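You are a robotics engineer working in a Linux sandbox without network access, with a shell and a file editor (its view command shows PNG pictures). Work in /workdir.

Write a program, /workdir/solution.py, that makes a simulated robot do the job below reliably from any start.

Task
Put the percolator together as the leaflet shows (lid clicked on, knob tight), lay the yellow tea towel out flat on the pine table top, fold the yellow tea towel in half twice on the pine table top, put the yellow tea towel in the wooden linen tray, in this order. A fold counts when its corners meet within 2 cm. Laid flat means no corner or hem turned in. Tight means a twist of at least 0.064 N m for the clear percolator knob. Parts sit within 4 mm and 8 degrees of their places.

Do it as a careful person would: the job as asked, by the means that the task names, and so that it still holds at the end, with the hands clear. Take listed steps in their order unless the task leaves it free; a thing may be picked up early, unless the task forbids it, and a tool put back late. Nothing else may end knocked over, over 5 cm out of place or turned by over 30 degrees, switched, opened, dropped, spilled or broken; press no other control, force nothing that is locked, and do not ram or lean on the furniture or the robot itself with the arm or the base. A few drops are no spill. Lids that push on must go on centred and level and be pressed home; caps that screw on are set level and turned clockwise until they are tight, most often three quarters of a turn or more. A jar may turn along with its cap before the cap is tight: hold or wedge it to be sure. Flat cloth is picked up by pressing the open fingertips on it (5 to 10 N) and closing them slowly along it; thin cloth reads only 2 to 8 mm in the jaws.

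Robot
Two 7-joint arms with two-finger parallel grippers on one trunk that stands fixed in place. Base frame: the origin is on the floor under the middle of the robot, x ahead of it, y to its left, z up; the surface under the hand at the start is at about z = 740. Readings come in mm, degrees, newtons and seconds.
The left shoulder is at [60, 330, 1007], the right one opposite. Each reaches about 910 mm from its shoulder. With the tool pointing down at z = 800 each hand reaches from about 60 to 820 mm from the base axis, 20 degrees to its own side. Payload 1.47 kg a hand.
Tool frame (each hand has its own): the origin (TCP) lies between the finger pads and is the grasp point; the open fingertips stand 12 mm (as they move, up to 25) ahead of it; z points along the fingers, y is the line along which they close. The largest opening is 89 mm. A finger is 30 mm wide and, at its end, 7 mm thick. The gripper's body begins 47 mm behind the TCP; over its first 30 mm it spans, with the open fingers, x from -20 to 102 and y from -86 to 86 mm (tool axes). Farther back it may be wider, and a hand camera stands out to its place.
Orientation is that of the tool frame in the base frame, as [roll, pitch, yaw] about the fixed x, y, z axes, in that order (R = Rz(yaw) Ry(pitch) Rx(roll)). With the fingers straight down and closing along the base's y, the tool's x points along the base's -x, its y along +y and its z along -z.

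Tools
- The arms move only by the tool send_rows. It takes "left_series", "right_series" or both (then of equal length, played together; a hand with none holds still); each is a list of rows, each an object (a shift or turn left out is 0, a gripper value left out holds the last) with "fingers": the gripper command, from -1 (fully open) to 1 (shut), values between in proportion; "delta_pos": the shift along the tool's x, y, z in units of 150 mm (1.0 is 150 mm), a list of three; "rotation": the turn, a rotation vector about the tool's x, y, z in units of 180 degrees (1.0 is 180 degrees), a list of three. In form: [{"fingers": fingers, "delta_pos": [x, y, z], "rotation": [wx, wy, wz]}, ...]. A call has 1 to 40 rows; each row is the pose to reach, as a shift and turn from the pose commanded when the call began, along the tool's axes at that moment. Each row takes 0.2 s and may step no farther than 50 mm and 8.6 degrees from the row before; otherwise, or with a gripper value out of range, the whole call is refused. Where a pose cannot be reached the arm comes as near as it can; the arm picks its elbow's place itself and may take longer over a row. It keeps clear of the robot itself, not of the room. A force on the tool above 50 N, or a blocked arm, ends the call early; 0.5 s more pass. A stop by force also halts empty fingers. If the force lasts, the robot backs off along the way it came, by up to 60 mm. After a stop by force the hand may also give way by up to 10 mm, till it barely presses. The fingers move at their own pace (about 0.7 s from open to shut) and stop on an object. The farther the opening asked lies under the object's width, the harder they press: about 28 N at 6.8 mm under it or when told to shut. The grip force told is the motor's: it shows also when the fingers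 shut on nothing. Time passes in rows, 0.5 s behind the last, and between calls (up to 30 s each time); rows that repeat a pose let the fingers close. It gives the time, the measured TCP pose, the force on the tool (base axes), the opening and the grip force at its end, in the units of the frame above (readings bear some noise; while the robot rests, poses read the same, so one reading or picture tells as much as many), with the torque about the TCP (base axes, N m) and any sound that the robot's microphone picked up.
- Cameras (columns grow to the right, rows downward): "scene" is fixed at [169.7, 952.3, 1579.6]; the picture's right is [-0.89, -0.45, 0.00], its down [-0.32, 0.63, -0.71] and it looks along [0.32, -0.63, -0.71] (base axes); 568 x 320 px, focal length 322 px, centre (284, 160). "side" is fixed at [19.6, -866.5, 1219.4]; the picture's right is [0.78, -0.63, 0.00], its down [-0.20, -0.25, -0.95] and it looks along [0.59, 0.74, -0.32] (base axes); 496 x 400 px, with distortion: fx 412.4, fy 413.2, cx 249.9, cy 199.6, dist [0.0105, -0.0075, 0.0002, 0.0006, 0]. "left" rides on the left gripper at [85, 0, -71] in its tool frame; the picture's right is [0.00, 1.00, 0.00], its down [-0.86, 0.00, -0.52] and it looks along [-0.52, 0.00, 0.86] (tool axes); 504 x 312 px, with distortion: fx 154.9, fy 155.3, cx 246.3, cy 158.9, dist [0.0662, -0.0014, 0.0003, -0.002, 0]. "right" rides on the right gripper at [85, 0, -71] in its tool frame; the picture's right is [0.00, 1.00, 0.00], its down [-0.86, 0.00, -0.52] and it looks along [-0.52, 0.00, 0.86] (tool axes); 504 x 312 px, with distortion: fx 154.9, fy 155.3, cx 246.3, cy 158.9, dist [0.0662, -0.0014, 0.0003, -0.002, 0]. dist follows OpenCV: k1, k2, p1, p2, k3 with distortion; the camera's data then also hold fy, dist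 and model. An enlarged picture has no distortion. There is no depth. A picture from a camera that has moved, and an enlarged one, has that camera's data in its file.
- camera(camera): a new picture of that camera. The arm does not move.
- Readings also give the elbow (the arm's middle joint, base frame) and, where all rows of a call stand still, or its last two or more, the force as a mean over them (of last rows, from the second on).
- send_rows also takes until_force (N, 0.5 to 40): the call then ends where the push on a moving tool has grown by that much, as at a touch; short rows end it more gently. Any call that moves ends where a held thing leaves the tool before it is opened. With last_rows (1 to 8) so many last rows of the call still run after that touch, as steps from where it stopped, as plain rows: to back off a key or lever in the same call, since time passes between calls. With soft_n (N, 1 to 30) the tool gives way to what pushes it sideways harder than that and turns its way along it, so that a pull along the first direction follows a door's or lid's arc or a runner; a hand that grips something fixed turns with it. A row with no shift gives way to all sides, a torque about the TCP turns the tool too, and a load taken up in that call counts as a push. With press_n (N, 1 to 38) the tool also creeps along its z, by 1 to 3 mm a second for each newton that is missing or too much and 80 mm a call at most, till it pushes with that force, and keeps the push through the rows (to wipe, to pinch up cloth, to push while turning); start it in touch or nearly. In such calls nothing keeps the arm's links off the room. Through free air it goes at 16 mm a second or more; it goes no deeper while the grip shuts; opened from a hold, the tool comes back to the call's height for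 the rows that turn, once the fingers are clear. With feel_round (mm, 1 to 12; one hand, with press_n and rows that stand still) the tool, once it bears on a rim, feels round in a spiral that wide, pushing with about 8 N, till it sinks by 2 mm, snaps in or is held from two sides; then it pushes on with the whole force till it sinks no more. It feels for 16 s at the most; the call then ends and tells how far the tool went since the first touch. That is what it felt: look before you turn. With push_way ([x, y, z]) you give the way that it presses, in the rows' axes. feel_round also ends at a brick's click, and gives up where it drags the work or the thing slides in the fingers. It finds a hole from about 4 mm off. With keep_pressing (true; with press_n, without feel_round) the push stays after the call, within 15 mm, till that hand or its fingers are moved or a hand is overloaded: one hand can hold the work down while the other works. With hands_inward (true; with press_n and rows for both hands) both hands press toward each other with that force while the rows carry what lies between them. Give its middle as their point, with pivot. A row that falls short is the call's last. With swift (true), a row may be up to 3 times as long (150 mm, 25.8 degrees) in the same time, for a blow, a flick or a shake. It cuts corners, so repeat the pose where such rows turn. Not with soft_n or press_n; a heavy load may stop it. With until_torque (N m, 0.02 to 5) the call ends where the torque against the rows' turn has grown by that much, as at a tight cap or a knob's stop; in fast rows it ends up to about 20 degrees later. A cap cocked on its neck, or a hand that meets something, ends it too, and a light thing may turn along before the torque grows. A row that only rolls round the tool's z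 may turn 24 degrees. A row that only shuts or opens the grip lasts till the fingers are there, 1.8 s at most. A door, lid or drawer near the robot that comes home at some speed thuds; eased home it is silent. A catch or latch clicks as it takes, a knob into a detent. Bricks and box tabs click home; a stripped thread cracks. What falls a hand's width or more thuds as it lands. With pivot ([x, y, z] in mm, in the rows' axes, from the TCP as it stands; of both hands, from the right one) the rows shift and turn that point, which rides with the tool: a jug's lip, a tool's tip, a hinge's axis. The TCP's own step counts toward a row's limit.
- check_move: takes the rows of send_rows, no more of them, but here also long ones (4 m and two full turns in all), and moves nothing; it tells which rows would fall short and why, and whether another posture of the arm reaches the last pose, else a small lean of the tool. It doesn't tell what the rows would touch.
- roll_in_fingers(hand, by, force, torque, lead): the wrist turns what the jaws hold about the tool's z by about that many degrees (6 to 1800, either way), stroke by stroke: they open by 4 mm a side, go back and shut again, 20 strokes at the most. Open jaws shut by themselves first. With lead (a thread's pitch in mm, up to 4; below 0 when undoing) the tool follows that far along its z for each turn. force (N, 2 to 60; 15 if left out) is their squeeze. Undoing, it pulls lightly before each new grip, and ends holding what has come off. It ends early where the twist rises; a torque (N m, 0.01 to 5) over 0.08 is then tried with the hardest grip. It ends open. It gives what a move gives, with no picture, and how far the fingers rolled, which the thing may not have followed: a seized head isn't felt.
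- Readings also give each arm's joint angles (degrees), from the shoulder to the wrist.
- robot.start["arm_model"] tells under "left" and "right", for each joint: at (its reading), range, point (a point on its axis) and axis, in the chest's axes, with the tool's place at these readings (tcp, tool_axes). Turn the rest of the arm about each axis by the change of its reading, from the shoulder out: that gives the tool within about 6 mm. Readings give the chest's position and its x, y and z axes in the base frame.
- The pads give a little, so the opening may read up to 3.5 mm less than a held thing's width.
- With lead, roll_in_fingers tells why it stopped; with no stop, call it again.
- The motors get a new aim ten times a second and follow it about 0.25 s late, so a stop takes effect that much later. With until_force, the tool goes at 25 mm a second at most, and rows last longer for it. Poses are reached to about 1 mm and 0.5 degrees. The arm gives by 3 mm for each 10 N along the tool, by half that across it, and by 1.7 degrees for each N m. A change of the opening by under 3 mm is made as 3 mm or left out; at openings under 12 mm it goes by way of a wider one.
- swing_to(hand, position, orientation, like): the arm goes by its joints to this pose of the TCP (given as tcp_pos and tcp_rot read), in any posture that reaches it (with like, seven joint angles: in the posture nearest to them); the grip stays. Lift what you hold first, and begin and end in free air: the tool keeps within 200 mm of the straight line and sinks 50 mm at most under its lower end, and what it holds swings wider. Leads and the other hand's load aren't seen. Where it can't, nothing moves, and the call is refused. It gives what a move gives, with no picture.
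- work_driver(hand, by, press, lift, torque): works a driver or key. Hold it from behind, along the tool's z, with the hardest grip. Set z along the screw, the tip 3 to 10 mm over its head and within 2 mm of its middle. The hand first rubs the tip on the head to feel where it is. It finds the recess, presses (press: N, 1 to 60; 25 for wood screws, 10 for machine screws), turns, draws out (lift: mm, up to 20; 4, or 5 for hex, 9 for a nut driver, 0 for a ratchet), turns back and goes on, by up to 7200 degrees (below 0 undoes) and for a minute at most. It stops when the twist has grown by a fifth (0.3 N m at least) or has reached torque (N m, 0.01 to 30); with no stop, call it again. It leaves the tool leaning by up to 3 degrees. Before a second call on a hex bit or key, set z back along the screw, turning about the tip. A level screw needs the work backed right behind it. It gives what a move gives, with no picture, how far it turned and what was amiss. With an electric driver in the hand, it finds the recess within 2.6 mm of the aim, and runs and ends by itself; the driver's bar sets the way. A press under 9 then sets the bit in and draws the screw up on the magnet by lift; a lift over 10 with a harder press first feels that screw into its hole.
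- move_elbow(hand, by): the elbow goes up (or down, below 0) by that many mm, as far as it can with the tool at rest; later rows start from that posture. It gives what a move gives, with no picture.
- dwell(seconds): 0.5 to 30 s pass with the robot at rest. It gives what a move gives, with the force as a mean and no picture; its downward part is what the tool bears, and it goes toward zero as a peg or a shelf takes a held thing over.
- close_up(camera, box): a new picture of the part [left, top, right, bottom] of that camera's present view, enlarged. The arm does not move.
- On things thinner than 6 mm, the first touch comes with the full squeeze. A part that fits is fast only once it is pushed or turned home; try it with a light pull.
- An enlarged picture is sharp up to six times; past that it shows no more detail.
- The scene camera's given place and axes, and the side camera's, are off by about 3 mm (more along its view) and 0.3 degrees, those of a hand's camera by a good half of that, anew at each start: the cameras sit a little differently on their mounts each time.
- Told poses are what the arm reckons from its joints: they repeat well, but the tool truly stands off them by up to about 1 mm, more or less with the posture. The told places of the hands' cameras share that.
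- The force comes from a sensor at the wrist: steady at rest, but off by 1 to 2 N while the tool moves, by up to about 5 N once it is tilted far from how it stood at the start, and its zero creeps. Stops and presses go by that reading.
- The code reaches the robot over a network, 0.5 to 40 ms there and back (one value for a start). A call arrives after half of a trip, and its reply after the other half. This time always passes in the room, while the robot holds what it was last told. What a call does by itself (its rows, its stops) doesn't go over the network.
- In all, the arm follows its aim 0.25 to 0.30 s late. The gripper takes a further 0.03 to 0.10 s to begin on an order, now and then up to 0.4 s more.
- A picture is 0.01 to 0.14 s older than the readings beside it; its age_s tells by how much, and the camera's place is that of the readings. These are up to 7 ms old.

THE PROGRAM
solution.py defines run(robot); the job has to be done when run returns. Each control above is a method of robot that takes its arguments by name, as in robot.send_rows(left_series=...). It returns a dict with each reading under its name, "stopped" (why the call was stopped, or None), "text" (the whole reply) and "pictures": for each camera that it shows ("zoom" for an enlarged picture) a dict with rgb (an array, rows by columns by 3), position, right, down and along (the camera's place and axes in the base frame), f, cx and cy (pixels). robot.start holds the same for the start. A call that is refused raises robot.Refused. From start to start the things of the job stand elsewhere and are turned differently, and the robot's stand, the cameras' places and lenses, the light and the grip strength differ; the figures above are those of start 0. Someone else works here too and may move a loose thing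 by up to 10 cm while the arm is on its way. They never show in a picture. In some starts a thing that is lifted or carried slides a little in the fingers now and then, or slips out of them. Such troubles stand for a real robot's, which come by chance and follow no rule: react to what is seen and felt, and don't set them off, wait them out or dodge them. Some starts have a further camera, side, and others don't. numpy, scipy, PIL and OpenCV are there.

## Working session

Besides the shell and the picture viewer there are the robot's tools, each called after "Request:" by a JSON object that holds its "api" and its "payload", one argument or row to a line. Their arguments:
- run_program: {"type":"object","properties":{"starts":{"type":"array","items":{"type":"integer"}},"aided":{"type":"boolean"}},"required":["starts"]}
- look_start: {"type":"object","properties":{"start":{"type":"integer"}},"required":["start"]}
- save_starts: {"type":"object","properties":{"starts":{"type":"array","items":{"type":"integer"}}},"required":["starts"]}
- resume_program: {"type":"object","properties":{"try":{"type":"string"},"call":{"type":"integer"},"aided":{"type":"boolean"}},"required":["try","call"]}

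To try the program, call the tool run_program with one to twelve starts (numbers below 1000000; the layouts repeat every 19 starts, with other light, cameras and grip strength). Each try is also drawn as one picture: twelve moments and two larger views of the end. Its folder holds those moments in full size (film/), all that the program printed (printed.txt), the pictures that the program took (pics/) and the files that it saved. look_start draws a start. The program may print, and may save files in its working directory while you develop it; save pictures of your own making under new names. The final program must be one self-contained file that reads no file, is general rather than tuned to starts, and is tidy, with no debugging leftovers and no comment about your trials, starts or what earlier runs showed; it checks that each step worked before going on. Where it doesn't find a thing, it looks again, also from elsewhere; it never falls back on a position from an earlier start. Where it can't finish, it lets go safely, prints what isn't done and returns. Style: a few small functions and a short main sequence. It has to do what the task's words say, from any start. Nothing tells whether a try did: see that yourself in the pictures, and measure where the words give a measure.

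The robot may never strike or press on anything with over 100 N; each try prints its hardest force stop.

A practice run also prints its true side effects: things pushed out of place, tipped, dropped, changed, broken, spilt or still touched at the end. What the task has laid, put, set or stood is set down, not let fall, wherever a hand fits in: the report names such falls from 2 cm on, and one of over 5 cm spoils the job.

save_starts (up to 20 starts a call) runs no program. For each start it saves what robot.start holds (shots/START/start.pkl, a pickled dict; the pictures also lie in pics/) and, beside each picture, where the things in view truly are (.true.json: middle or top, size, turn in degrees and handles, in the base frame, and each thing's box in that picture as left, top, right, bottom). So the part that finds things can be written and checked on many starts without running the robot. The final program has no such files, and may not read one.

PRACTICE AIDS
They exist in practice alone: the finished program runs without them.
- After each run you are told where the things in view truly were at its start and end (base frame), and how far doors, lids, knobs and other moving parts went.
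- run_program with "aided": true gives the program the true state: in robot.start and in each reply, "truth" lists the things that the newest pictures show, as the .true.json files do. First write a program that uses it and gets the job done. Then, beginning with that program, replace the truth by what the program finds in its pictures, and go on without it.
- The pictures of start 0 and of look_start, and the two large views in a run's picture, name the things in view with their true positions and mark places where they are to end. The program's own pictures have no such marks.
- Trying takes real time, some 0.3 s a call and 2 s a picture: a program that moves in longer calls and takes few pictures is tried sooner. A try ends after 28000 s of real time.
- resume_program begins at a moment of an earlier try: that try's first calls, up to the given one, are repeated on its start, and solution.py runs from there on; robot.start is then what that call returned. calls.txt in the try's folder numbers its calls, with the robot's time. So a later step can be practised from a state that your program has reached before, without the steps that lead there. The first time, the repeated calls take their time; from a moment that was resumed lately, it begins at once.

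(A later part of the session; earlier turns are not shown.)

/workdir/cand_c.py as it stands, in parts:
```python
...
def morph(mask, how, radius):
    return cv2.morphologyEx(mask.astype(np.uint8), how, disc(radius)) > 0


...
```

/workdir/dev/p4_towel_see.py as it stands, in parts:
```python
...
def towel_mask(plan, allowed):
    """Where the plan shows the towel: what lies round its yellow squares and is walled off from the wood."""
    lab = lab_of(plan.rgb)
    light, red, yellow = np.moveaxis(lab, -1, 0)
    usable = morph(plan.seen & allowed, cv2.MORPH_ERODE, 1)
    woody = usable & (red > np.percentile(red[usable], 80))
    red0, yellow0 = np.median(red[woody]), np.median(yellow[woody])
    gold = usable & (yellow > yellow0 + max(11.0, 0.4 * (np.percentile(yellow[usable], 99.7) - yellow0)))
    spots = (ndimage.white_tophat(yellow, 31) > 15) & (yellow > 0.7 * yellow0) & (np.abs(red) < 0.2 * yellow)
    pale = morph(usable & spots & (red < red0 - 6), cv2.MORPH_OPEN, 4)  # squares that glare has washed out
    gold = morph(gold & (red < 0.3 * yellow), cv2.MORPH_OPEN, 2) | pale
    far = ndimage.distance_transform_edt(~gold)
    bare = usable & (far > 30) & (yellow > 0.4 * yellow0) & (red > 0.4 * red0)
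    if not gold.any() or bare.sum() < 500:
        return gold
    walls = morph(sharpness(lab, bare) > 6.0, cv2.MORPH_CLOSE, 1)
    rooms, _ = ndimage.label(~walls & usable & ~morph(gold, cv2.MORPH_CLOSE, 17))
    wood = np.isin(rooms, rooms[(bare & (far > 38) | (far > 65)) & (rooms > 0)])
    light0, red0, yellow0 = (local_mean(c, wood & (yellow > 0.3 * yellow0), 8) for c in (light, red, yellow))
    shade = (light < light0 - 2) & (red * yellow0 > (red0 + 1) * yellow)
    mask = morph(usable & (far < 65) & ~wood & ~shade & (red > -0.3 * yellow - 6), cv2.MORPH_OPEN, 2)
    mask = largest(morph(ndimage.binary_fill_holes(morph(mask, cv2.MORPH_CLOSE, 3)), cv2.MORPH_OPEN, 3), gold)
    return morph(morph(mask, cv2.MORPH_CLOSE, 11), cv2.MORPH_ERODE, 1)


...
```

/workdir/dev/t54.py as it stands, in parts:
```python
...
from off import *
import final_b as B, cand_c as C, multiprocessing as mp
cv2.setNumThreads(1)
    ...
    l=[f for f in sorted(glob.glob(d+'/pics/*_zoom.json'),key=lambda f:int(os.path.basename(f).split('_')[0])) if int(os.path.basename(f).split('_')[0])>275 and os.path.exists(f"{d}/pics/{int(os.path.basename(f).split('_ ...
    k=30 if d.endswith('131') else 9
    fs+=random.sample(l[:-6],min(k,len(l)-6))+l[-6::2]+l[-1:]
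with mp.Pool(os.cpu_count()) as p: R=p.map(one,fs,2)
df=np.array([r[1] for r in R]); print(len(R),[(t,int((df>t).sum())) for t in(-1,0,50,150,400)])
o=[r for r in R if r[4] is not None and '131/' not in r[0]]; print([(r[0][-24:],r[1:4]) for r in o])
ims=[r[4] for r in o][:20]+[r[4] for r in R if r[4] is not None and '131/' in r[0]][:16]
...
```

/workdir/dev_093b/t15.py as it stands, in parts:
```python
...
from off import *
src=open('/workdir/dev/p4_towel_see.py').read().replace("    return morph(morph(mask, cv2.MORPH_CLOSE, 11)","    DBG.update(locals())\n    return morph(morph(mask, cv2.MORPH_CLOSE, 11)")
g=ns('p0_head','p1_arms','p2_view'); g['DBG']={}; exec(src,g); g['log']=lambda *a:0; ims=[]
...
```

View /workdir/m0.png

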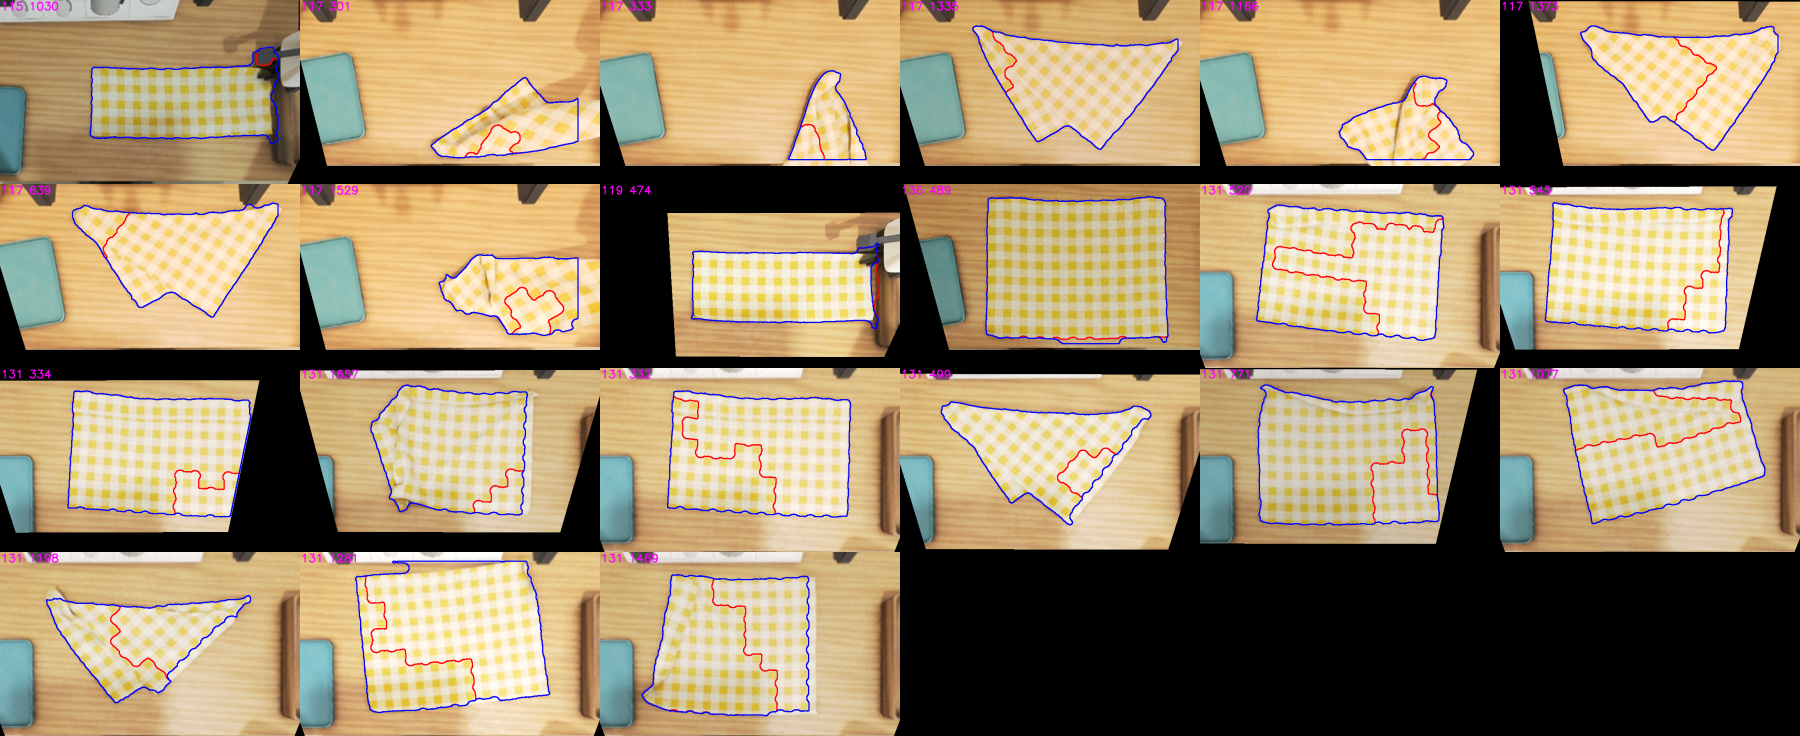

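```bash
cd /workdir && cp cand_c.py cand_c0.py && python3 - <<'EOF'
p='/workdir/dev/p4_towel_see.py'; s=open(p).read()
s=s.replace('''    rooms, _ = ndimage.label(~walls & usable & ~morph(gold, cv2.MORPH_CLOSE, 17))
''','''    white = (far < 32) & (yellow < 0.36 * yellow0) & (light > np.median(light[bare]))
    rooms, _ = ndimage.label(~walls & ~white & usable & ~morph(gold, cv2.MORPH_CLOSE, 17))
''')
open(p,'w').write(s)
t=open('/workdir/dev/t54.py').read()
t=t.replace('import final_b as B','import cand_c0 as B').replace("k=30 if d.endswith('131') else 9","k=36 if d.endswith('131') else 4").replace("l[-6::2]+l[-1:]","l[-6::3]+l[-1:]").replace("df>400:","df>200:")
t=t.replace("df=np.array","fs2=0\ndf=np.array").replace("with mp.Pool","fs+=[f'/workdir/runs/094_start131/pics/{n}_zoom.json' for n in (1657,499,1469,545,1198)]\nwith mp.Pool")
open('/workdir/dev/t55.py','w').write(t)
EOF
./final.sh; cp solution.py cand_c.py; cp final_b.py solution.py; time python3 dev/t55.py
```

```text
1542 solution.py
205 [(-1, 205), (0, 20), (50, 14), (150, 14), (400, 12)]
[('rt117/pics/899_zoom.json', (246, 39765, 40005)), ('rt120/pics/357_zoom.json', (307, 143794, 144101))]
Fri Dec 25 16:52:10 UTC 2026
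real	0m54.834s
user	1m37.846s
sys	0m5.024s
```

View /workdir/m0.png

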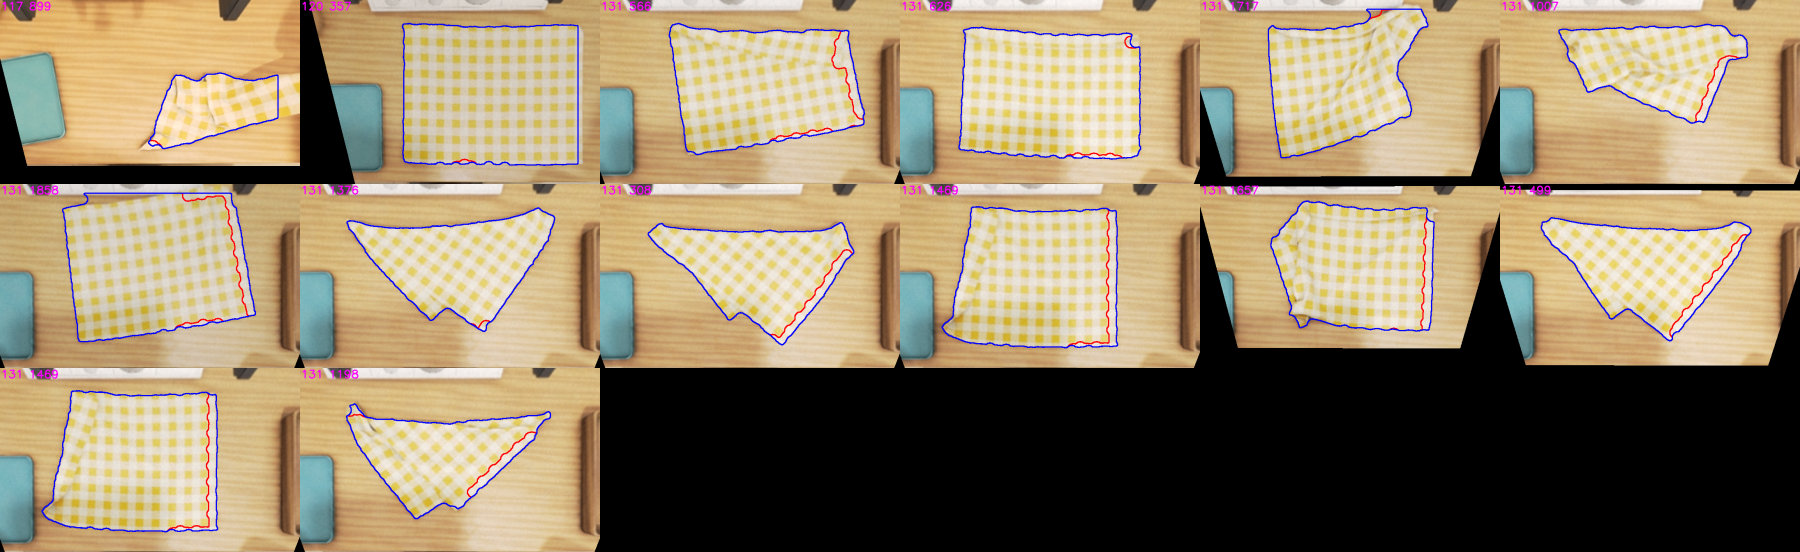

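```bash
cd /workdir && cp cand_c.py final_c.py && awk 'length>120' final_c.py && NOW=$(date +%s) && END=$(date -d "17:45" +%s) && cat final_c.py - > solution.py <<EOF


import time as _time
_run = run


class _CutOff:
    """Test only: ends a try that would run past the deadline."""

    def __init__(self, robot):
        self._robot, self._t = robot, 0.0

    def __getattr__(self, name):
        thing = getattr(self._robot, name)
        if name in ("Refused", "start"):
            return thing

        def control(**arguments):
            now = _time.time()
            real = 0 < now - $NOW < 7200 and now - $NOW > 1.15 * self._t
            if (now > $END or self._t > 2000) if real else self._t > 1350:
                raise RuntimeError(f"test cut-off at {self._t} s (clock {now - $NOW:.0f})")
            reply = thing(**arguments)
            self._t = reply.get("t", self._t)
            return reply
        return control


def run(robot):
    _run(_CutOff(robot))
EOF
python3 -c "import solution"; grep -n "robot\." final_c.py | cut -c1-150
```

```text
79:        self.now = robot.dwell(seconds=0.5)
118:        except self.robot.Refused as refusal:
203:        whole = View(self.robot.camera(camera=hand)["pictures"][hand], shift)
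206:        return View(self.robot.close_up(camera=hand, box=whole.box_round(points))["pictures"]["zoom"], shift)
```

Request:
{"api": "run_program", "payload": {
  "starts": [131,117,138,139,140,141,142,143,144,145,146,147]
}}

```text
start 131: the program crashed; ended at 1676 s after 881 calls; force stops 0; side effects: linen box was pushed out of place; picture: runs/095_start131/film.png
truly, at the start (base frame, mm): percolator pot middle [551.0, 424.0, 802.0], turned -40.0 degrees; pump stem middle [396.0, 291.0, 808.0], turned -89.0 degrees; grounds basket middle [392.0, 384.0, 764.0], turned -89.0 degrees; spreader plate middle [286.0, 305.0, 750.0], turned -89.0 degrees; percolator lid middle [289.0, 430.0, 756.0], turned -89.0 degrees; clear percolator knob middle [395.0, 473.0, 758.0], turned -89.0 degrees; yellow tea towel middle [483.0, 62.0, 767.0], its own corners [[384.0, 20.0, 741.0], [481.0, 116.0, 741.0], [457.0, 159.0, 759.0], [541.0, -46.0, 741.0]], 22% lying open; pine table top top [620.0, 48.0, 740.0], turned 90.0 degrees; linen box top [386.0, -236.0, 746.0], turned -96.0 degrees; percolator leaflet middle [696.0, 47.0, 873.0], turned -93.0 degrees; wooden linen tray middle [386.0, -236.0, 762.0], turned -96.0 degrees; draining tray middle [337.0, 380.0, 746.0], turned -89.0 degrees
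truly, at the end (base frame, mm): percolator pot middle [564.0, 424.0, 802.0], turned -61.0 degrees; pump stem middle [560.0, 432.0, 808.0], turned -92.0 degrees; grounds basket middle [560.0, 432.0, 834.0], turned -108.0 degrees; spreader plate middle [560.0, 432.0, 860.0], turned -93.0 degrees; percolator lid middle [559.0, 432.0, 872.0], turned -122.0 degrees; clear percolator knob middle [559.0, 432.0, 887.0], turned 60.0 degrees; yellow tea towel middle [429.0, -21.0, 742.0], its own corners [[270.0, 198.0, 747.0], [271.0, -237.0, 749.0], [561.0, -237.0, 747.0], [598.0, 177.0, 741.0]], 90% lying open; pine table top top [620.0, 48.0, 740.0], turned 90.0 degrees; linen box top [393.0, -468.0, 746.0], turned -90.0 degrees; wooden linen tray middle [393.0, -468.0, 762.0], turned -90.0 degrees; ginger tin middle [385.0, -685.0, 778.0], turned -95.0 degrees; nutmeg tin middle [465.0, -685.0, 778.0], turned -84.0 degrees; percolator leaflet middle [732.0, 51.0, 873.0], turned -90.0 degrees; moving label middle [605.0, -665.0, 815.0], turned -90.0 degrees
Traceback (most recent call last):
  File "solution.py", line 1572, in run
    _run(_CutOff(robot))
    ~~~~^^^^^^^^^^^^^^^^
  File "solution.py", line 1537, in run
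    fold_away(Towel(arms, tray, low, high), begun.append)
    ~~~~~~~~~^^^^^^^^^^^^^^^^^^^^^^^^^^^^^^^^^^^^^^^^^^^^
  File "solution.py", line 1507, in fold_away
    sight = towel.lay_flat(folded=attempt > 0)
  File "solution.py", line 1306, in lay_flat
    sight = self.seek()
  File "solution.py", line 1245, in seek
    return self.look(across)
           ~~~~~~~~~^^^^^^^^
  File "solution.py", line 1055, in look
    sight = self.sight(self.low - [10, 20], self.high + [10, 60])
  File "solution.py", line 1049, in sight
    plan = Plan([self.arms.picture("left", patch(low, high, TABLE))], low, high, TABLE + 2)
                 ~~~~~~~~~~~~~~~~~^^^^^^^^^^^^^^^^^^^^^^^^^^^^^^^^^
  File "solution.py", line 203, in picture
    whole = View(self.robot.camera(camera=hand)["pictures"][hand], shift)
                 ~~~~~~~~~~~~~~~~~^^^^^^^^^^^^^
  File "solution.py", line 1564, in control
    raise RuntimeError(f"test cut-off at {self._t} s (clock {now - 1798217554:.0f})")
RuntimeError: test cut-off at 1676.4 s (clock 3149)

start 117: the program ran to its end; ended at 871 s after 514 calls; force stops 0; side effects: none; picture: runs/095_start117/film.png
truly, at the start (base frame, mm): percolator pot middle [641.0, 379.0, 802.0], turned 130.0 degrees; pump stem middle [479.0, 237.0, 808.0], turned -80.0 degrees; grounds basket middle [460.0, 328.0, 764.0], turned -80.0 degrees; spreader plate middle [368.0, 232.0, 750.0], turned -80.0 degrees; percolator lid middle [350.0, 356.0, 756.0], turned -80.0 degrees; clear percolator knob middle [447.0, 416.0, 758.0], turned -80.0 degrees; yellow tea towel middle [508.0, -11.0, 766.0], its own corners [[423.0, -80.0, 741.0], [499.0, 40.0, 741.0], [454.0, 68.0, 761.0], [606.0, -94.0, 741.0]], 20% lying open; pine table top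 top [670.0, -2.0, 740.0], turned 90.0 degrees; linen box top [453.0, -306.0, 746.0], turned -97.0 degrees; draining tray middle [406.0, 315.0, 746.0], turned -80.0 degrees; wooden linen tray middle [453.0, -306.0, 762.0], turned -97.0 degrees
truly, at the end (base frame, mm): percolator pot middle [658.0, 372.0, 802.0], turned 105.0 degrees; pump stem middle [661.0, 362.0, 808.0], turned -88.0 degrees; grounds basket middle [662.0, 362.0, 834.0], turned -100.0 degrees; spreader plate middle [661.0, 362.0, 860.0], turned -95.0 degrees; percolator lid middle [661.0, 363.0, 872.0], turned -102.0 degrees; clear percolator knob middle [661.0, 363.0, 887.0], turned 70.0 degrees; yellow tea towel middle [449.0, -316.0, 749.0], its own corners [[560.0, -250.0, 754.0], [561.0, -248.0, 753.0], [561.0, -247.0, 747.0], [552.0, -241.0, 753.0]], 26% lying open; pine table top top [670.0, -2.0, 740.0], turned 90.0 degrees; linen box top [449.0, -303.0, 746.0], turned -96.0 degrees; draining tray middle [406.0, 315.0, 746.0], turned -80.0 degrees; wooden linen tray middle [449.0, -303.0, 762.0], turned -96.0 degrees; ginger tin middle [435.0, -735.0, 778.0], turned -95.0 degrees

start 138: the program ran to its end; ended at 140 s after 150 calls; force stops 1, the hardest at 50 N; side effects: none; picture: runs/095_start138/film.png
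truly, at the start (base frame, mm): percolator pot middle [557.0, 432.0, 802.0], turned 156.0 degrees; pump stem middle [402.0, 332.0, 808.0], turned -88.0 degrees; grounds basket middle [396.0, 425.0, 764.0], turned -88.0 degrees; spreader plate middle [291.0, 343.0, 750.0], turned -88.0 degrees; percolator lid middle [291.0, 468.0, 756.0], turned -88.0 degrees; clear percolator knob middle [395.0, 514.0, 758.0], turned -88.0 degrees; yellow tea towel middle [452.0, 87.0, 769.0], its own corners [[370.0, 15.0, 741.0], [440.0, 128.0, 741.0], [395.0, 168.0, 741.0], [536.0, 1.0, 741.0]], 19% lying open; pine table top top [620.0, 98.0, 740.0], turned 90.0 degrees; linen box top [436.0, -236.0, 746.0], turned -94.0 degrees; wooden linen tray middle [436.0, -236.0, 762.0], turned -94.0 degrees; percolator leaflet middle [714.0, 105.0, 873.0], turned -89.0 degrees; draining tray middle [341.0, 420.0, 746.0], turned -88.0 degrees
truly, at the end (base frame, mm): percolator pot middle [557.0, 432.0, 802.0], turned 156.0 degrees; pump stem middle [565.0, 429.0, 808.0], turned -61.0 degrees; grounds basket middle [396.0, 425.0, 764.0], turned -88.0 degrees; spreader plate middle [291.0, 343.0, 750.0], turned -88.0 degrees; percolator lid middle [291.0, 468.0, 756.0], turned -88.0 degrees; clear percolator knob middle [395.0, 514.0, 758.0], turned -88.0 degrees; yellow tea towel middle [446.0, 75.0, 766.0], its own corners [[367.0, 12.0, 741.0], [441.0, 126.0, 741.0], [417.0, 178.0, 741.0], [466.0, -60.0, 741.0]], 20% lying open; pine table top top [620.0, 98.0, 740.0], turned 90.0 degrees; linen box top [412.0, -259.0, 746.0], turned -98.0 degrees; draining tray middle [341.0, 420.0, 746.0], turned -88.0 degrees; ginger tin middle [385.0, -635.0, 778.0], turned -95.0 degrees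; nutmeg tin middle [465.0, -635.0, 778.0], turned -84.0 degrees; wooden linen tray middle [412.0, -259.0, 762.0], turned -98.0 degrees; moving label middle [605.0, -615.0, 815.0], turned -90.0 degrees; paprika tin middle [390.0, -730.0, 778.0], turned -86.0 degrees; oregano tin middle [470.0, -730.0, 778.0], turned -93.0 degrees
Stopped: the percolator's stem was not found. Not done: put the percolator together; lay the towel flat; fold it twice; put it in the linen tray; slide that tray back to its place.

start 139: the program crashed; ended at 1718 s after 919 calls; force stops 0; side effects: linen box was pushed out of place; picture: runs/095_start139/film.png
truly, at the start (base frame, mm): percolator pot middle [581.0, 331.0, 802.0], turned 137.0 degrees; pump stem middle [401.0, 176.0, 808.0], turned -89.0 degrees; grounds basket middle [397.0, 269.0, 764.0], turned -89.0 degrees; spreader plate middle [291.0, 190.0, 750.0], turned -89.0 degrees; percolator lid middle [294.0, 315.0, 756.0], turned -89.0 degrees; clear percolator knob middle [400.0, 358.0, 758.0], turned -89.0 degrees; yellow tea towel middle [452.0, -98.0, 767.0], its own corners [[369.0, -162.0, 741.0], [423.0, -44.0, 741.0], [389.0, -29.0, 741.0], [539.0, -188.0, 741.0]], 20% lying open; pine table top top [620.0, -52.0, 740.0], turned 90.0 degrees; linen box top [396.0, -347.0, 746.0], turned -86.0 degrees; draining tray middle [343.0, 265.0, 746.0], turned -89.0 degrees; wooden linen tray middle [396.0, -347.0, 762.0], turned -86.0 degrees; percolator leaflet middle [687.0, -55.0, 873.0], turned -92.0 degrees
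truly, at the end (base frame, mm): percolator pot middle [597.0, 323.0, 802.0], turned 114.0 degrees; pump stem middle [602.0, 314.0, 808.0], turned -88.0 degrees; grounds basket middle [601.0, 314.0, 834.0], turned -102.0 degrees; spreader plate middle [602.0, 313.0, 860.0], turned -81.0 degrees; percolator lid middle [601.0, 314.0, 872.0], turned -108.0 degrees; clear percolator knob middle [601.0, 314.0, 887.0], turned 61.0 degrees; yellow tea towel middle [450.0, -155.0, 742.0], its own corners [[285.0, 61.0, 744.0], [285.0, -359.0, 745.0], [613.0, -366.0, 742.0], [605.0, 44.0, 751.0]], 97% lying open; pine table top top [620.0, -52.0, 740.0], turned 90.0 degrees; linen box top [392.0, -570.0, 746.0], turned -90.0 degrees; wooden linen tray middle [392.0, -570.0, 762.0], turned -90.0 degrees; percolator leaflet middle [724.0, -52.0, 873.0], turned -90.0 degrees
Traceback (most recent call last):
  File "solution.py", line 1572, in run
    _run(_CutOff(robot))
    ~~~~^^^^^^^^^^^^^^^^
  File "solution.py", line 1537, in run
    fold_away(Towel(arms, tray, low, high), begun.append)
    ~~~~~~~~~^^^^^^^^^^^^^^^^^^^^^^^^^^^^^^^^^^^^^^^^^^^^
  File "solution.py", line 1507, in fold_away
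    sight = towel.lay_flat(folded=attempt > 0)
  File "solution.py", line 1306, in lay_flat
    sight = self.seek()
  File "solution.py", line 1245, in seek
    return self.look(across)
           ~~~~~~~~~^^^^^^^^
  File "solution.py", line 1057, in look
    sight = self.sight(np.floor(sight.outline.min(0) - 40), np.ceil(sight.outline.max(0) + 40))
  File "solution.py", line 1049, in sight
    plan = Plan([self.arms.picture("left", patch(low, high, TABLE))], low, high, TABLE + 2)
                 ~~~~~~~~~~~~~~~~~^^^^^^^^^^^^^^^^^^^^^^^^^^^^^^^^^
  File "solution.py", line 203, in picture
    whole = View(self.robot.camera(camera=hand)["pictures"][hand], shift)
                 ~~~~~~~~~~~~~~~~~^^^^^^^^^^^^^
  File "solution.py", line 1564, in control
    raise RuntimeError(f"test cut-off at {self._t} s (clock {now - 1798217554:.0f})")
RuntimeError: test cut-off at 1718.3 s (clock 3147)

start 140: the program ran to its end; ended at 1236 s after 655 calls; force stops 0; side effects: none; picture: runs/095_start140/film.png
truly, at the start (base frame, mm): percolator pot middle [583.0, 285.0, 802.0], turned 156.0 degrees; pump stem middle [394.0, 192.0, 808.0], turned -94.0 degrees; grounds basket middle [398.0, 285.0, 764.0], turned -94.0 degrees; spreader plate middle [286.0, 215.0, 750.0], turned -94.0 degrees; percolator lid middle [299.0, 340.0, 756.0], turned -94.0 degrees; clear percolator knob middle [408.0, 374.0, 758.0], turned -94.0 degrees; yellow tea towel middle [450.0, -7.0, 768.0], its own corners [[366.0, -70.0, 741.0], [448.0, 29.0, 741.0], [395.0, 70.0, 741.0], [527.0, -123.0, 741.0]], 20% lying open; pine table top top [620.0, -2.0, 740.0], turned 90.0 degrees; linen box top [400.0, -338.0, 746.0], turned -98.0 degrees; draining tray middle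 [343.0, 286.0, 746.0], turned -94.0 degrees; wooden linen tray middle [400.0, -338.0, 762.0], turned -98.0 degrees; percolator leaflet middle [697.0, -20.0, 873.0], turned -93.0 degrees
truly, at the end (base frame, mm): percolator pot middle [603.0, 283.0, 802.0], turned 132.0 degrees; pump stem middle [609.0, 275.0, 808.0], turned -101.0 degrees; grounds basket middle [609.0, 274.0, 834.0], turned -117.0 degrees; spreader plate middle [609.0, 274.0, 860.0], turned -98.0 degrees; percolator lid middle [609.0, 275.0, 872.0], turned -127.0 degrees; clear percolator knob middle [609.0, 275.0, 887.0], turned 50.0 degrees; yellow tea towel middle [392.0, -340.0, 749.0], its own corners [[491.0, -259.0, 757.0], [493.0, -260.0, 749.0], [498.0, -262.0, 750.0], [492.0, -261.0, 755.0]], 26% lying open; pine table top top [620.0, -2.0, 740.0], turned 90.0 degrees; linen box top [399.0, -338.0, 746.0], turned -97.0 degrees; wooden linen tray middle [399.0, -338.0, 762.0], turned -97.0 degrees; draining tray middle [343.0, 286.0, 746.0], turned -94.0 degrees; ginger tin middle [385.0, -735.0, 778.0], turned -95.0 degrees; nutmeg tin middle [465.0, -735.0, 778.0], turned -84.0 degrees; swivel spout middle [650.0, 555.0, 792.0], turned -90.0 degrees

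start 141: the program crashed; ended at 1811 s after 974 calls; force stops 0; side effects: linen box was pushed out of place; picture: runs/095_start141/film.png
truly, at the start (base frame, mm): percolator pot middle [560.0, 366.0, 802.0], turned 5.0 degrees; pump stem middle [394.0, 219.0, 808.0], turned -92.0 degrees; grounds basket middle [395.0, 312.0, 764.0], turned -92.0 degrees; spreader plate middle [285.0, 238.0, 750.0], turned -92.0 degrees; percolator lid middle [294.0, 363.0, 756.0], turned -92.0 degrees; clear percolator knob middle [402.0, 400.0, 758.0], turned -92.0 degrees; yellow tea towel middle [485.0, 4.0, 765.0], its own corners [[389.0, -63.0, 741.0], [478.0, 45.0, 741.0], [429.0, 83.0, 741.0], [545.0, -135.0, 741.0]], 23% lying open; pine table top top [620.0, -2.0, 740.0], turned 90.0 degrees; linen box top [447.0, -363.0, 746.0], turned -91.0 degrees; draining tray middle [340.0, 311.0, 746.0], turned -92.0 degrees; percolator leaflet middle [690.0, -3.0, 873.0], turned -86.0 degrees; wooden linen tray middle [447.0, -363.0, 762.0], turned -91.0 degrees
truly, at the end (base frame, mm): percolator pot middle [570.0, 354.0, 802.0], turned -21.0 degrees; pump stem middle [562.0, 357.0, 808.0], turned -95.0 degrees; grounds basket middle [562.0, 357.0, 834.0], turned -111.0 degrees; spreader plate middle [562.0, 357.0, 860.0], turned -92.0 degrees; percolator lid middle [561.0, 357.0, 872.0], turned -127.0 degrees; clear percolator knob middle [561.0, 357.0, 887.0], turned 43.0 degrees; yellow tea towel middle [457.0, -91.0, 742.0], its own corners [[583.0, -324.0, 758.0], [521.0, 65.0, 742.0], [329.0, 147.0, 741.0], [273.0, -283.0, 741.0]], 87% lying open; pine table top top [620.0, -2.0, 740.0], turned 90.0 degrees; linen box top [393.0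, -529.0, 746.0], turned -90.0 degrees; draining tray middle [340.0, 311.0, 746.0], turned -92.0 degrees; wooden linen tray middle [393.0, -529.0, 762.0], turned -90.0 degrees; percolator leaflet middle [729.0, -10.0, 873.0], turned -90.0 degrees
Traceback (most recent call last):
  File "solution.py", line 1572, in run
    _run(_CutOff(robot))
    ~~~~^^^^^^^^^^^^^^^^
  File "solution.py", line 1537, in run
    fold_away(Towel(arms, tray, low, high), begun.append)
    ~~~~~~~~~^^^^^^^^^^^^^^^^^^^^^^^^^^^^^^^^^^^^^^^^^^^^
  File "solution.py", line 1507, in fold_away
    sight = towel.lay_flat(folded=attempt > 0)
  File "solution.py", line 1320, in lay_flat
    before = sight.share * self.spread(sight, before, stuck)
                           ~~~~~~~~~~~^^^^^^^^^^^^^^^^^^^^^^
  File "solution.py", line 1296, in spread
    self.lay_by_hem(spots)
    ~~~~~~~~~~~~~~~^^^^^^^
  File "solution.py", line 1227, in lay_by_hem
    self.pinch(spots)
    ~~~~~~~~~~^^^^^^^
  File "solution.py", line 1095, in pinch
    self.touch_down(spots, 7)
    ~~~~~~~~~~~~~~~^^^^^^^^^^
  File "solution.py", line 1087, in touch_down
    arms.move({h: raised(s.pose, 2) for h, s in spots.items()}, speed=25, until_force=press)
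    ~~~~~~~~~^^^^^^^^^^^^^^^^^^^^^^^^^^^^^^^^^^^^^^^^^^^^^^^^^^^^^^^^^^^^^^^^^^^^^^^^^^^^^^^
  File "solution.py", line 158, in move
    if self.call("send_rows", part, {h: p[-1] for h, p in part.items()}, **series, **options):
       ~~~~~~~~~^^^^^^^^^^^^^^^^^^^^^^^^^^^^^^^^^^^^^^^^^^^^^^^^^^^^^^^^^^^^^^^^^^^^^^^^^^^^^
  File "solution.py", line 117, in call
    self.now = getattr(self.robot, control)(**arguments)
               ~~~~~~~~~~~~~~~~~~~~~~~~~~~~^^^^^^^^^^^^^
  File "solution.py", line 1564, in control
    raise RuntimeError(f"test cut-off at {self._t} s (clock {now - 1798217554:.0f})")
RuntimeError: test cut-off at 1811.0 s (clock 3146)

start 142: the program ran to its end; ended at 146 s after 148 calls; force stops 0; side effects: none; picture: runs/095_start142/film.png
truly, at the start (base frame, mm): percolator pot middle [585.0, 344.0, 802.0], turned 6.0 degrees; pump stem middle [401.0, 196.0, 808.0], turned -99.0 degrees; grounds basket middle [413.0, 288.0, 764.0], turned -99.0 degrees; spreader plate middle [295.0, 228.0, 750.0], turned -99.0 degrees; percolator lid middle [319.0, 351.0, 756.0], turned -99.0 degrees; clear percolator knob middle [431.0, 376.0, 758.0], turned -99.0 degrees; yellow tea towel middle [461.0, 15.0, 769.0], its own corners [[373.0, -44.0, 741.0], [462.0, 75.0, 741.0], [404.0, 115.0, 743.0], [535.0, -89.0, 741.0]], 20% lying open; pine table top top [620.0, -2.0, 740.0], turned 90.0 degrees; linen box top [409.0, -358.0, 746.0], turned -88.0 degrees; percolator leaflet middle [676.0, 32.0, 873.0], turned -93.0 degrees; draining tray middle [359.0, 294.0, 746.0], turned -99.0 degrees; wooden linen tray middle [409.0, -358.0, 762.0], turned -88.0 degrees
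truly, at the end (base frame, mm): percolator pot middle [585.0, 344.0, 802.0], turned 6.0 degrees; pump stem middle [640.0, 309.0, 804.0], turned -83.0 degrees; grounds basket middle [413.0, 288.0, 764.0], turned -99.0 degrees; spreader plate middle [295.0, 228.0, 750.0], turned -99.0 degrees; percolator lid middle [319.0, 351.0, 756.0], turned -99.0 degrees; clear percolator knob middle [431.0, 376.0, 758.0], turned -99.0 degrees; yellow tea towel middle [461.0, 15.0, 769.0], its own corners [[373.0, -44.0, 741.0], [462.0, 75.0, 741.0], [404.0, 115.0, 743.0], [535.0, -89.0, 741.0]], 20% lying open; pine table top top [620.0, -2.0, 740.0], turned 90.0 degrees; linen box top [409.0, -358.0, 746.0], turned -88.0 degrees; wooden linen tray middle [409.0, -358.0, 762.0], turned -88.0 degrees; draining tray middle [359.0, 294.0, 746.0], turned -99.0 degrees; ginger tin middle [385.0, -735.0, 778.0], turned -95.0 degrees; nutmeg tin middle [465.0, -735.0, 778.0], turned -84.0 degrees; swivel spout middle [650.0, 555.0, 792.0], turned -90.0 degrees
Stopped: the percolator's stem was not found. Not done: put the percolator together; lay the towel flat; fold it twice; put it in the linen tray; slide that tray back to its place.

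start 143: the program crashed; ended at 1680 s after 894 calls; force stops 0; side effects: linen box was pushed out of place; check towel is still touched; picture: runs/095_start143/film.png
truly, at the start (base frame, mm): percolator pot middle [585.0, 320.0, 802.0], turned -130.0 degrees; pump stem middle [397.0, 204.0, 808.0], turned -96.0 degrees; grounds basket middle [404.0, 297.0, 764.0], turned -96.0 degrees; spreader plate middle [289.0, 231.0, 750.0], turned -96.0 degrees; percolator lid middle [307.0, 355.0, 756.0], turned -96.0 degrees; clear percolator knob middle [417.0, 385.0, 758.0], turned -96.0 degrees; yellow tea towel middle [428.0, -73.0, 770.0], its own corners [[344.0, -139.0, 741.0], [419.0, -14.0, 741.0], [374.0, 5.0, 741.0], [511.0, -164.0, 741.0]], 19% lying open; pine table top top [620.0, -2.0, 740.0], turned 90.0 degrees; linen box top [379.0, -332.0, 746.0], turned -85.0 degrees; percolator leaflet middle [700.0, -24.0, 873.0], turned -92.0 degrees; wooden linen tray middle [379.0, -332.0, 762.0], turned -85.0 degrees; draining tray middle [349.0, 300.0, 746.0], turned -96.0 degrees
truly, at the end (base frame, mm): percolator pot middle [601.0, 323.0, 802.0], turned -155.0 degrees; pump stem middle [611.0, 326.0, 808.0], turned -102.0 degrees; grounds basket middle [610.0, 326.0, 834.0], turned -117.0 degrees; spreader plate middle [611.0, 326.0, 860.0], turned -99.0 degrees; percolator lid middle [610.0, 327.0, 872.0], turned -128.0 degrees; clear percolator knob middle [610.0, 327.0, 887.0], turned 49.0 degrees; yellow tea towel middle [459.0, -140.0, 744.0], its own corners [[563.0, 75.0, 769.0], [570.0, -336.0, 766.0], [273.0, -341.0, 745.0], [365.0, 81.0, 750.0]], 78% lying open; pine table top top [620.0, -2.0, 740.0], turned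 90.0 degrees; linen box top [396.0, -544.0, 746.0], turned -90.0 degrees; percolator leaflet middle [736.0, -21.0, 873.0], turned -90.0 degrees; wooden linen tray middle [396.0, -544.0, 762.0], turned -90.0 degrees; pod tower leaflet middle [929.0, -227.0, 873.0], turned -90.0 degrees; draining tray middle [349.0, 300.0, 746.0], turned -96.0 degrees; moving label middle [605.0, -715.0, 815.0], turned -90.0 degrees; label feeder middle [631.0, -715.0, 777.0], turned -90.0 degrees; pump leaflet middle [929.0, 223.0, 873.0], turned -90.0 degrees
Traceback (most recent call last):
  File "solution.py", line 1572, in run
    _run(_CutOff(robot))
    ~~~~^^^^^^^^^^^^^^^^
  File "solution.py", line 1537, in run
    fold_away(Towel(arms, tray, low, high), begun.append)
    ~~~~~~~~~^^^^^^^^^^^^^^^^^^^^^^^^^^^^^^^^^^^^^^^^^^^^
  File "solution.py", line 1507, in fold_away
    sight = towel.lay_flat(folded=attempt > 0)
  File "solution.py", line 1320, in lay_flat
    before = sight.share * self.spread(sight, before, stuck)
                           ~~~~~~~~~~~^^^^^^^^^^^^^^^^^^^^^^
  File "solution.py", line 1296, in spread
    self.lay_by_hem(spots)
    ~~~~~~~~~~~~~~~^^^^^^^
  File "solution.py", line 1228, in lay_by_hem
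    self.lay(self.stretch(LONG) - 6, SHORT - BITE)
    ~~~~~~~~^^^^^^^^^^^^^^^^^^^^^^^^^^^^^^^^^^^^^^
  File "solution.py", line 1177, in lay
    self.smooth_out(toward(0))
    ~~~~~~~~~~~~~~~^^^^^^^^^^^
  File "solution.py", line 1117, in smooth_out
    arms.fingers(HANDS, 21.0)
    ~~~~~~~~~~~~^^^^^^^^^^^^^
  File "solution.py", line 173, in fingers
    return self.call("send_rows", hands, None if options else self.aim, **series, **options)
           ~~~~~~~~~^^^^^^^^^^^^^^^^^^^^^^^^^^^^^^^^^^^^^^^^^^^^^^^^^^^^^^^^^^^^^^^^^^^^^^^^
  File "solution.py", line 117, in call
    self.now = getattr(self.robot, control)(**arguments)
               ~~~~~~~~~~~~~~~~~~~~~~~~~~~~^^^^^^^^^^^^^
  File "solution.py", line 1564, in control
    raise RuntimeError(f"test cut-off at {self._t} s (clock {now - 1798217554:.0f})")
RuntimeError: test cut-off at 1679.9 s (clock 3161)

start 144: the program ran to its end; ended at 1013 s after 582 calls; force stops 0; side effects: none; picture: runs/095_start144/film.png
truly, at the start (base frame, mm): percolator pot middle [592.0, 484.0, 802.0], turned 75.0 degrees; pump stem middle [421.0, 294.0, 808.0], turned -96.0 degrees; grounds basket middle [428.0, 387.0, 764.0], turned -96.0 degrees; spreader plate middle [313.0, 320.0, 750.0], turned -96.0 degrees; percolator lid middle [330.0, 444.0, 756.0], turned -96.0 degrees; clear percolator knob middle [440.0, 475.0, 758.0], turned -96.0 degrees; yellow tea towel middle [403.0, 50.0, 766.0], its own corners [[327.0, -33.0, 741.0], [378.0, 94.0, 741.0], [346.0, 115.0, 741.0], [518.0, -13.0, 743.0]], 20% lying open; pine table top top [620.0, 98.0, 740.0], turned 90.0 degrees; linen box top [406.0, -227.0, 746.0], turned -90.0 degrees; draining tray middle [373.0, 390.0, 746.0], turned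 -96.0 degrees; wooden linen tray middle [406.0, -227.0, 762.0], turned -90.0 degrees; swivel spout middle [650.0, 655.0, 792.0], turned -90.0 degrees; spout rest middle [653.0, 655.0, 763.0], turned -90.0 degrees; percolator leaflet middle [713.0, 83.0, 873.0], turned -91.0 degrees; nylon bearing ring middle [555.0, 755.0, 744.0], turned -90.0 degrees
truly, at the end (base frame, mm): percolator pot middle [608.0, 480.0, 802.0], turned 55.0 degrees; pump stem middle [603.0, 472.0, 808.0], turned -94.0 degrees; grounds basket middle [603.0, 471.0, 834.0], turned -109.0 degrees; spreader plate middle [603.0, 471.0, 860.0], turned -97.0 degrees; percolator lid middle [602.0, 472.0, 872.0], turned -122.0 degrees; clear percolator knob middle [602.0, 472.0, 887.0], turned 59.0 degrees; yellow tea towel middle [393.0, -228.0, 750.0], its own corners [[499.0, -154.0, 750.0], [499.0, -153.0, 747.0], [493.0, -142.0, 747.0], [494.0, -146.0, 756.0]], 26% lying open; pine table top top [620.0, 98.0, 740.0], turned 90.0 degrees; linen box top [401.0, -227.0, 746.0], turned -90.0 degrees; draining tray middle [373.0, 390.0, 746.0], turned -96.0 degrees; ginger tin middle [385.0, -635.0, 778.0], turned -95.0 degrees; nutmeg tin middle [465.0, -635.0, 778.0], turned -84.0 degrees; wooden linen tray middle [401.0, -227.0, 762.0], turned -90.0 degrees; paprika tin middle [390.0, -730.0, 778.0], turned -86.0 degrees; moving label middle [605.0, -615.0, 815.0], turned -90.0 degrees; oregano tin middle [470.0, -730.0, 778.0], turned -93.0 degrees

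start 145: the program ran to its end; ended at 859 s after 503 calls; force stops 0; side effects: none; picture: runs/095_start145/film.png
truly, at the start (base frame, mm): percolator pot middle [561.0, 339.0, 802.0], turned -48.0 degrees; pump stem middle [406.0, 251.0, 808.0], turned -87.0 degrees; grounds basket middle [399.0, 343.0, 764.0], turned -87.0 degrees; spreader plate middle [296.0, 260.0, 750.0], turned -87.0 degrees; percolator lid middle [293.0, 385.0, 756.0], turned -87.0 degrees; clear percolator knob middle [397.0, 432.0, 758.0], turned -87.0 degrees; yellow tea towel middle [452.0, -18.0, 765.0], its own corners [[366.0, -88.0, 741.0], [435.0, 27.0, 743.0], [410.0, 65.0, 742.0], [537.0, -123.0, 741.0]], 21% lying open; pine table top top [620.0, -2.0, 740.0], turned 90.0 degrees; linen box top [452.0, -253.0, 746.0], turned -83.0 degrees; percolator leaflet middle [720.0, -2.0, 873.0], turned -90.0 degrees; draining tray middle [344.0, 338.0, 746.0], turned -87.0 degrees; wooden linen tray middle [452.0, -253.0, 762.0], turned -83.0 degrees
truly, at the end (base frame, mm): percolator pot middle [573.0, 333.0, 802.0], turned -73.0 degrees; pump stem middle [571.0, 343.0, 808.0], turned -92.0 degrees; grounds basket middle [571.0, 343.0, 834.0], turned -110.0 degrees; spreader plate middle [571.0, 342.0, 860.0], turned -96.0 degrees; percolator lid middle [570.0, 343.0, 872.0], turned -125.0 degrees; clear percolator knob middle [570.0, 343.0, 887.0], turned 55.0 degrees; yellow tea towel middle [452.0, -263.0, 749.0], its own corners [[543.0, -166.0, 752.0], [544.0, -168.0, 749.0], [545.0, -169.0, 747.0], [534.0, -164.0, 758.0]], 26% lying open; pine table top top [620.0, -2.0, 740.0], turned 90.0 degrees; linen box top [453.0, -254.0, 746.0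], turned -83.0 degrees; draining tray middle [344.0, 338.0, 746.0], turned -87.0 degrees; wooden linen tray middle [453.0, -254.0, 762.0], turned -83.0 degrees; ginger tin middle [385.0, -735.0, 778.0], turned -95.0 degrees; nutmeg tin middle [465.0, -735.0, 778.0], turned -84.0 degrees; swivel spout middle [650.0, 555.0, 792.0], turned -90.0 degrees

start 146: the program crashed; ended at 1607 s after 856 calls; force stops 0; side effects: linen box was pushed out of place; check towel is still touched; picture: runs/095_start146/film.png
truly, at the start (base frame, mm): percolator pot middle [539.0, 283.0, 802.0], turned 103.0 degrees; pump stem middle [396.0, 270.0, 808.0], turned -95.0 degrees; grounds basket middle [401.0, 362.0, 764.0], turned -95.0 degrees; spreader plate middle [288.0, 294.0, 750.0], turned -95.0 degrees; percolator lid middle [302.0, 418.0, 756.0], turned -95.0 degrees; clear percolator knob middle [412.0, 451.0, 758.0], turned -95.0 degrees; yellow tea towel middle [446.0, 49.0, 768.0], its own corners [[354.0, -13.0, 741.0], [435.0, 108.0, 741.0], [387.0, 149.0, 741.0], [505.0, -71.0, 741.0]], 21% lying open; pine table top top [620.0, 48.0, 740.0], turned 90.0 degrees; linen box top [421.0, -291.0, 746.0], turned -97.0 degrees; percolator leaflet middle [720.0, 48.0, 873.0], turned -90.0 degrees; wooden linen tray middle [421.0, -291.0, 762.0], turned -97.0 degrees; draining tray middle [346.0, 364.0, 746.0], turned -95.0 degrees
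truly, at the end (base frame, mm): percolator pot middle [560.0, 280.0, 802.0], turned 78.0 degrees; pump stem middle [558.0, 271.0, 808.0], turned -117.0 degrees; grounds basket middle [558.0, 271.0, 834.0], turned -132.0 degrees; spreader plate middle [559.0, 270.0, 860.0], turned -118.0 degrees; percolator lid middle [558.0, 271.0, 872.0], turned -146.0 degrees; clear percolator knob middle [558.0, 271.0, 887.0], turned 35.0 degrees; yellow tea towel middle [385.0, -146.0, 981.0], its own corners [[384.0, 55.0, 1116.0], [336.0, -295.0, 1054.0], [406.0, -299.0, 818.0], [403.0, 38.0, 818.0]], 12% lying open; pine table top top [620.0, 48.0, 740.0], turned 90.0 degrees; linen box top [395.0, -499.0, 746.0], turned -90.0 degrees
Traceback (most recent call last):
  File "solution.py", line 1572, in run
    _run(_CutOff(robot))
    ~~~~^^^^^^^^^^^^^^^^
  File "solution.py", line 1537, in run
    fold_away(Towel(arms, tray, low, high), begun.append)
    ~~~~~~~~~^^^^^^^^^^^^^^^^^^^^^^^^^^^^^^^^^^^^^^^^^^^^
  File "solution.py", line 1507, in fold_away
    sight = towel.lay_flat(folded=attempt > 0)
  File "solution.py", line 1320, in lay_flat
    before = sight.share * self.spread(sight, before, stuck)
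                           ~~~~~~~~~~~^^^^^^^^^^^^^^^^^^^^^^
  File "solution.py", line 1296, in spread
    self.lay_by_hem(spots)
    ~~~~~~~~~~~~~~~^^^^^^^
  File "solution.py", line 1228, in lay_by_hem
    self.lay(self.stretch(LONG) - 6, SHORT - BITE)
             ~~~~~~~~~~~~^^^^^^
  File "solution.py", line 1168, in stretch
    arms.move(self.abreast(x, 400, most), speed=25, until_force=2.0)
    ~~~~~~~~~^^^^^^^^^^^^^^^^^^^^^^^^^^^^^^^^^^^^^^^^^^^^^^^^^^^^^^^
  File "solution.py", line 158, in move
    if self.call("send_rows", part, {h: p[-1] for h, p in part.items()}, **series, **options):
       ~~~~~~~~~^^^^^^^^^^^^^^^^^^^^^^^^^^^^^^^^^^^^^^^^^^^^^^^^^^^^^^^^^^^^^^^^^^^^^^^^^^^^^
  File "solution.py", line 117, in call
    self.now = getattr(self.robot, control)(**arguments)
               ~~~~~~~~~~~~~~~~~~~~~~~~~~~~^^^^^^^^^^^^^
  File "solution.py", line 1564, in control
    raise RuntimeError(f"test cut-off at {self._t} s (clock {now - 1798217554:.0f})")
RuntimeError: test cut-off at 1606.7 s (clock 3152)

start 147: the program ran to its end; ended at 1855 s after 987 calls; force stops 0; side effects: none; picture: runs/095_start147/film.png
truly, at the start (base frame, mm): percolator pot middle [592.0, 458.0, 802.0], turned -95.0 degrees; pump stem middle [425.0, 320.0, 808.0], turned -97.0 degrees; grounds basket middle [433.0, 412.0, 764.0], turned -97.0 degrees; spreader plate middle [318.0, 348.0, 750.0], turned -97.0 degrees; percolator lid middle [336.0, 471.0, 756.0], turned -97.0 degrees; clear percolator knob middle [447.0, 500.0, 758.0], turned -97.0 degrees; yellow tea towel middle [423.0, 42.0, 767.0], its own corners [[333.0, -22.0, 741.0], [399.0, 74.0, 741.0], [370.0, 124.0, 741.0], [503.0, -60.0, 741.0]], 20% lying open; pine table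 top top [620.0, 98.0, 740.0], turned 90.0 degrees; linen box top [430.0, -255.0, 746.0], turned -97.0 degrees; percolator leaflet middle [670.0, 143.0, 873.0], turned -80.0 degrees; draining tray middle [378.0, 416.0, 746.0], turned -97.0 degrees; wooden linen tray middle [430.0, -255.0, 762.0], turned -97.0 degrees
truly, at the end (base frame, mm): percolator pot middle [603.0, 462.0, 802.0], turned -118.0 degrees; pump stem middle [608.0, 472.0, 808.0], turned -103.0 degrees; grounds basket middle [608.0, 471.0, 834.0], turned -117.0 degrees; spreader plate middle [608.0, 471.0, 860.0], turned -113.0 degrees; percolator lid middle [608.0, 471.0, 872.0], turned -133.0 degrees; clear percolator knob middle [608.0, 471.0, 887.0], turned 51.0 degrees; yellow tea towel middle [414.0, -260.0, 750.0], its own corners [[527.0, -196.0, 747.0], [528.0, -198.0, 749.0], [529.0, -195.0, 752.0], [521.0, -191.0, 747.0]], 26% lying open; pine table top top [620.0, 98.0, 740.0], turned 90.0 degrees; linen box top [420.0, -253.0, 746.0], turned -96.0 degrees; draining tray middle [378.0, 416.0, 746.0], turned -97.0 degrees; ginger tin middle [385.0, -635.0, 778.0], turned -95.0 degrees; nutmeg tin middle [465.0, -635.0, 778.0], turned -84.0 degrees; wooden linen tray middle [420.0, -253.0, 762.0], turned -96.0 degrees; moving label middle [605.0, -615.0, 815.0], turned -90.0 degrees; paprika tin middle [390.0, -730.0, 778.0], turned -86.0 degrees; oregano tin middle [470.0, -730.0, 778.0], turned -93.0 degrees
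```

```bash
cd /workdir && cp final_c.py solution.py && python3 -c "import solution; print(solution.run)" && grep -c -i -E "cutoff|cut-off|DBG|truth" solution.py; tail -8 solution.py; python3 -c "
from PIL import Image
a=[Image.open(f'runs/095_start{s}/film.png').convert('RGB') for s in (138,142)]
o=Image.new('RGB',(sum(i.width for i in a),a[0].height)); o.paste(a[0],(0,0)); o.paste(a[1],(a[0].width,0)); o.resize((1900,int(o.height*1900/o.width))).save('m0.png')"
```

```text
<function run at 0x7f4a580fb9c0>
0
        begun.append(steps[1])
        tray, low, high = make_room(arms, pot)
        fold_away(Towel(arms, tray, low, high), begun.append)
        begun.append(steps[4])
        tray.slide(*tray.home)
    except Failed as trouble:
        withdraw(arms)
        print(f"Stopped: {trouble}. Not done: {'; '.join(steps[steps.index(begun[-1]):])}.")
```

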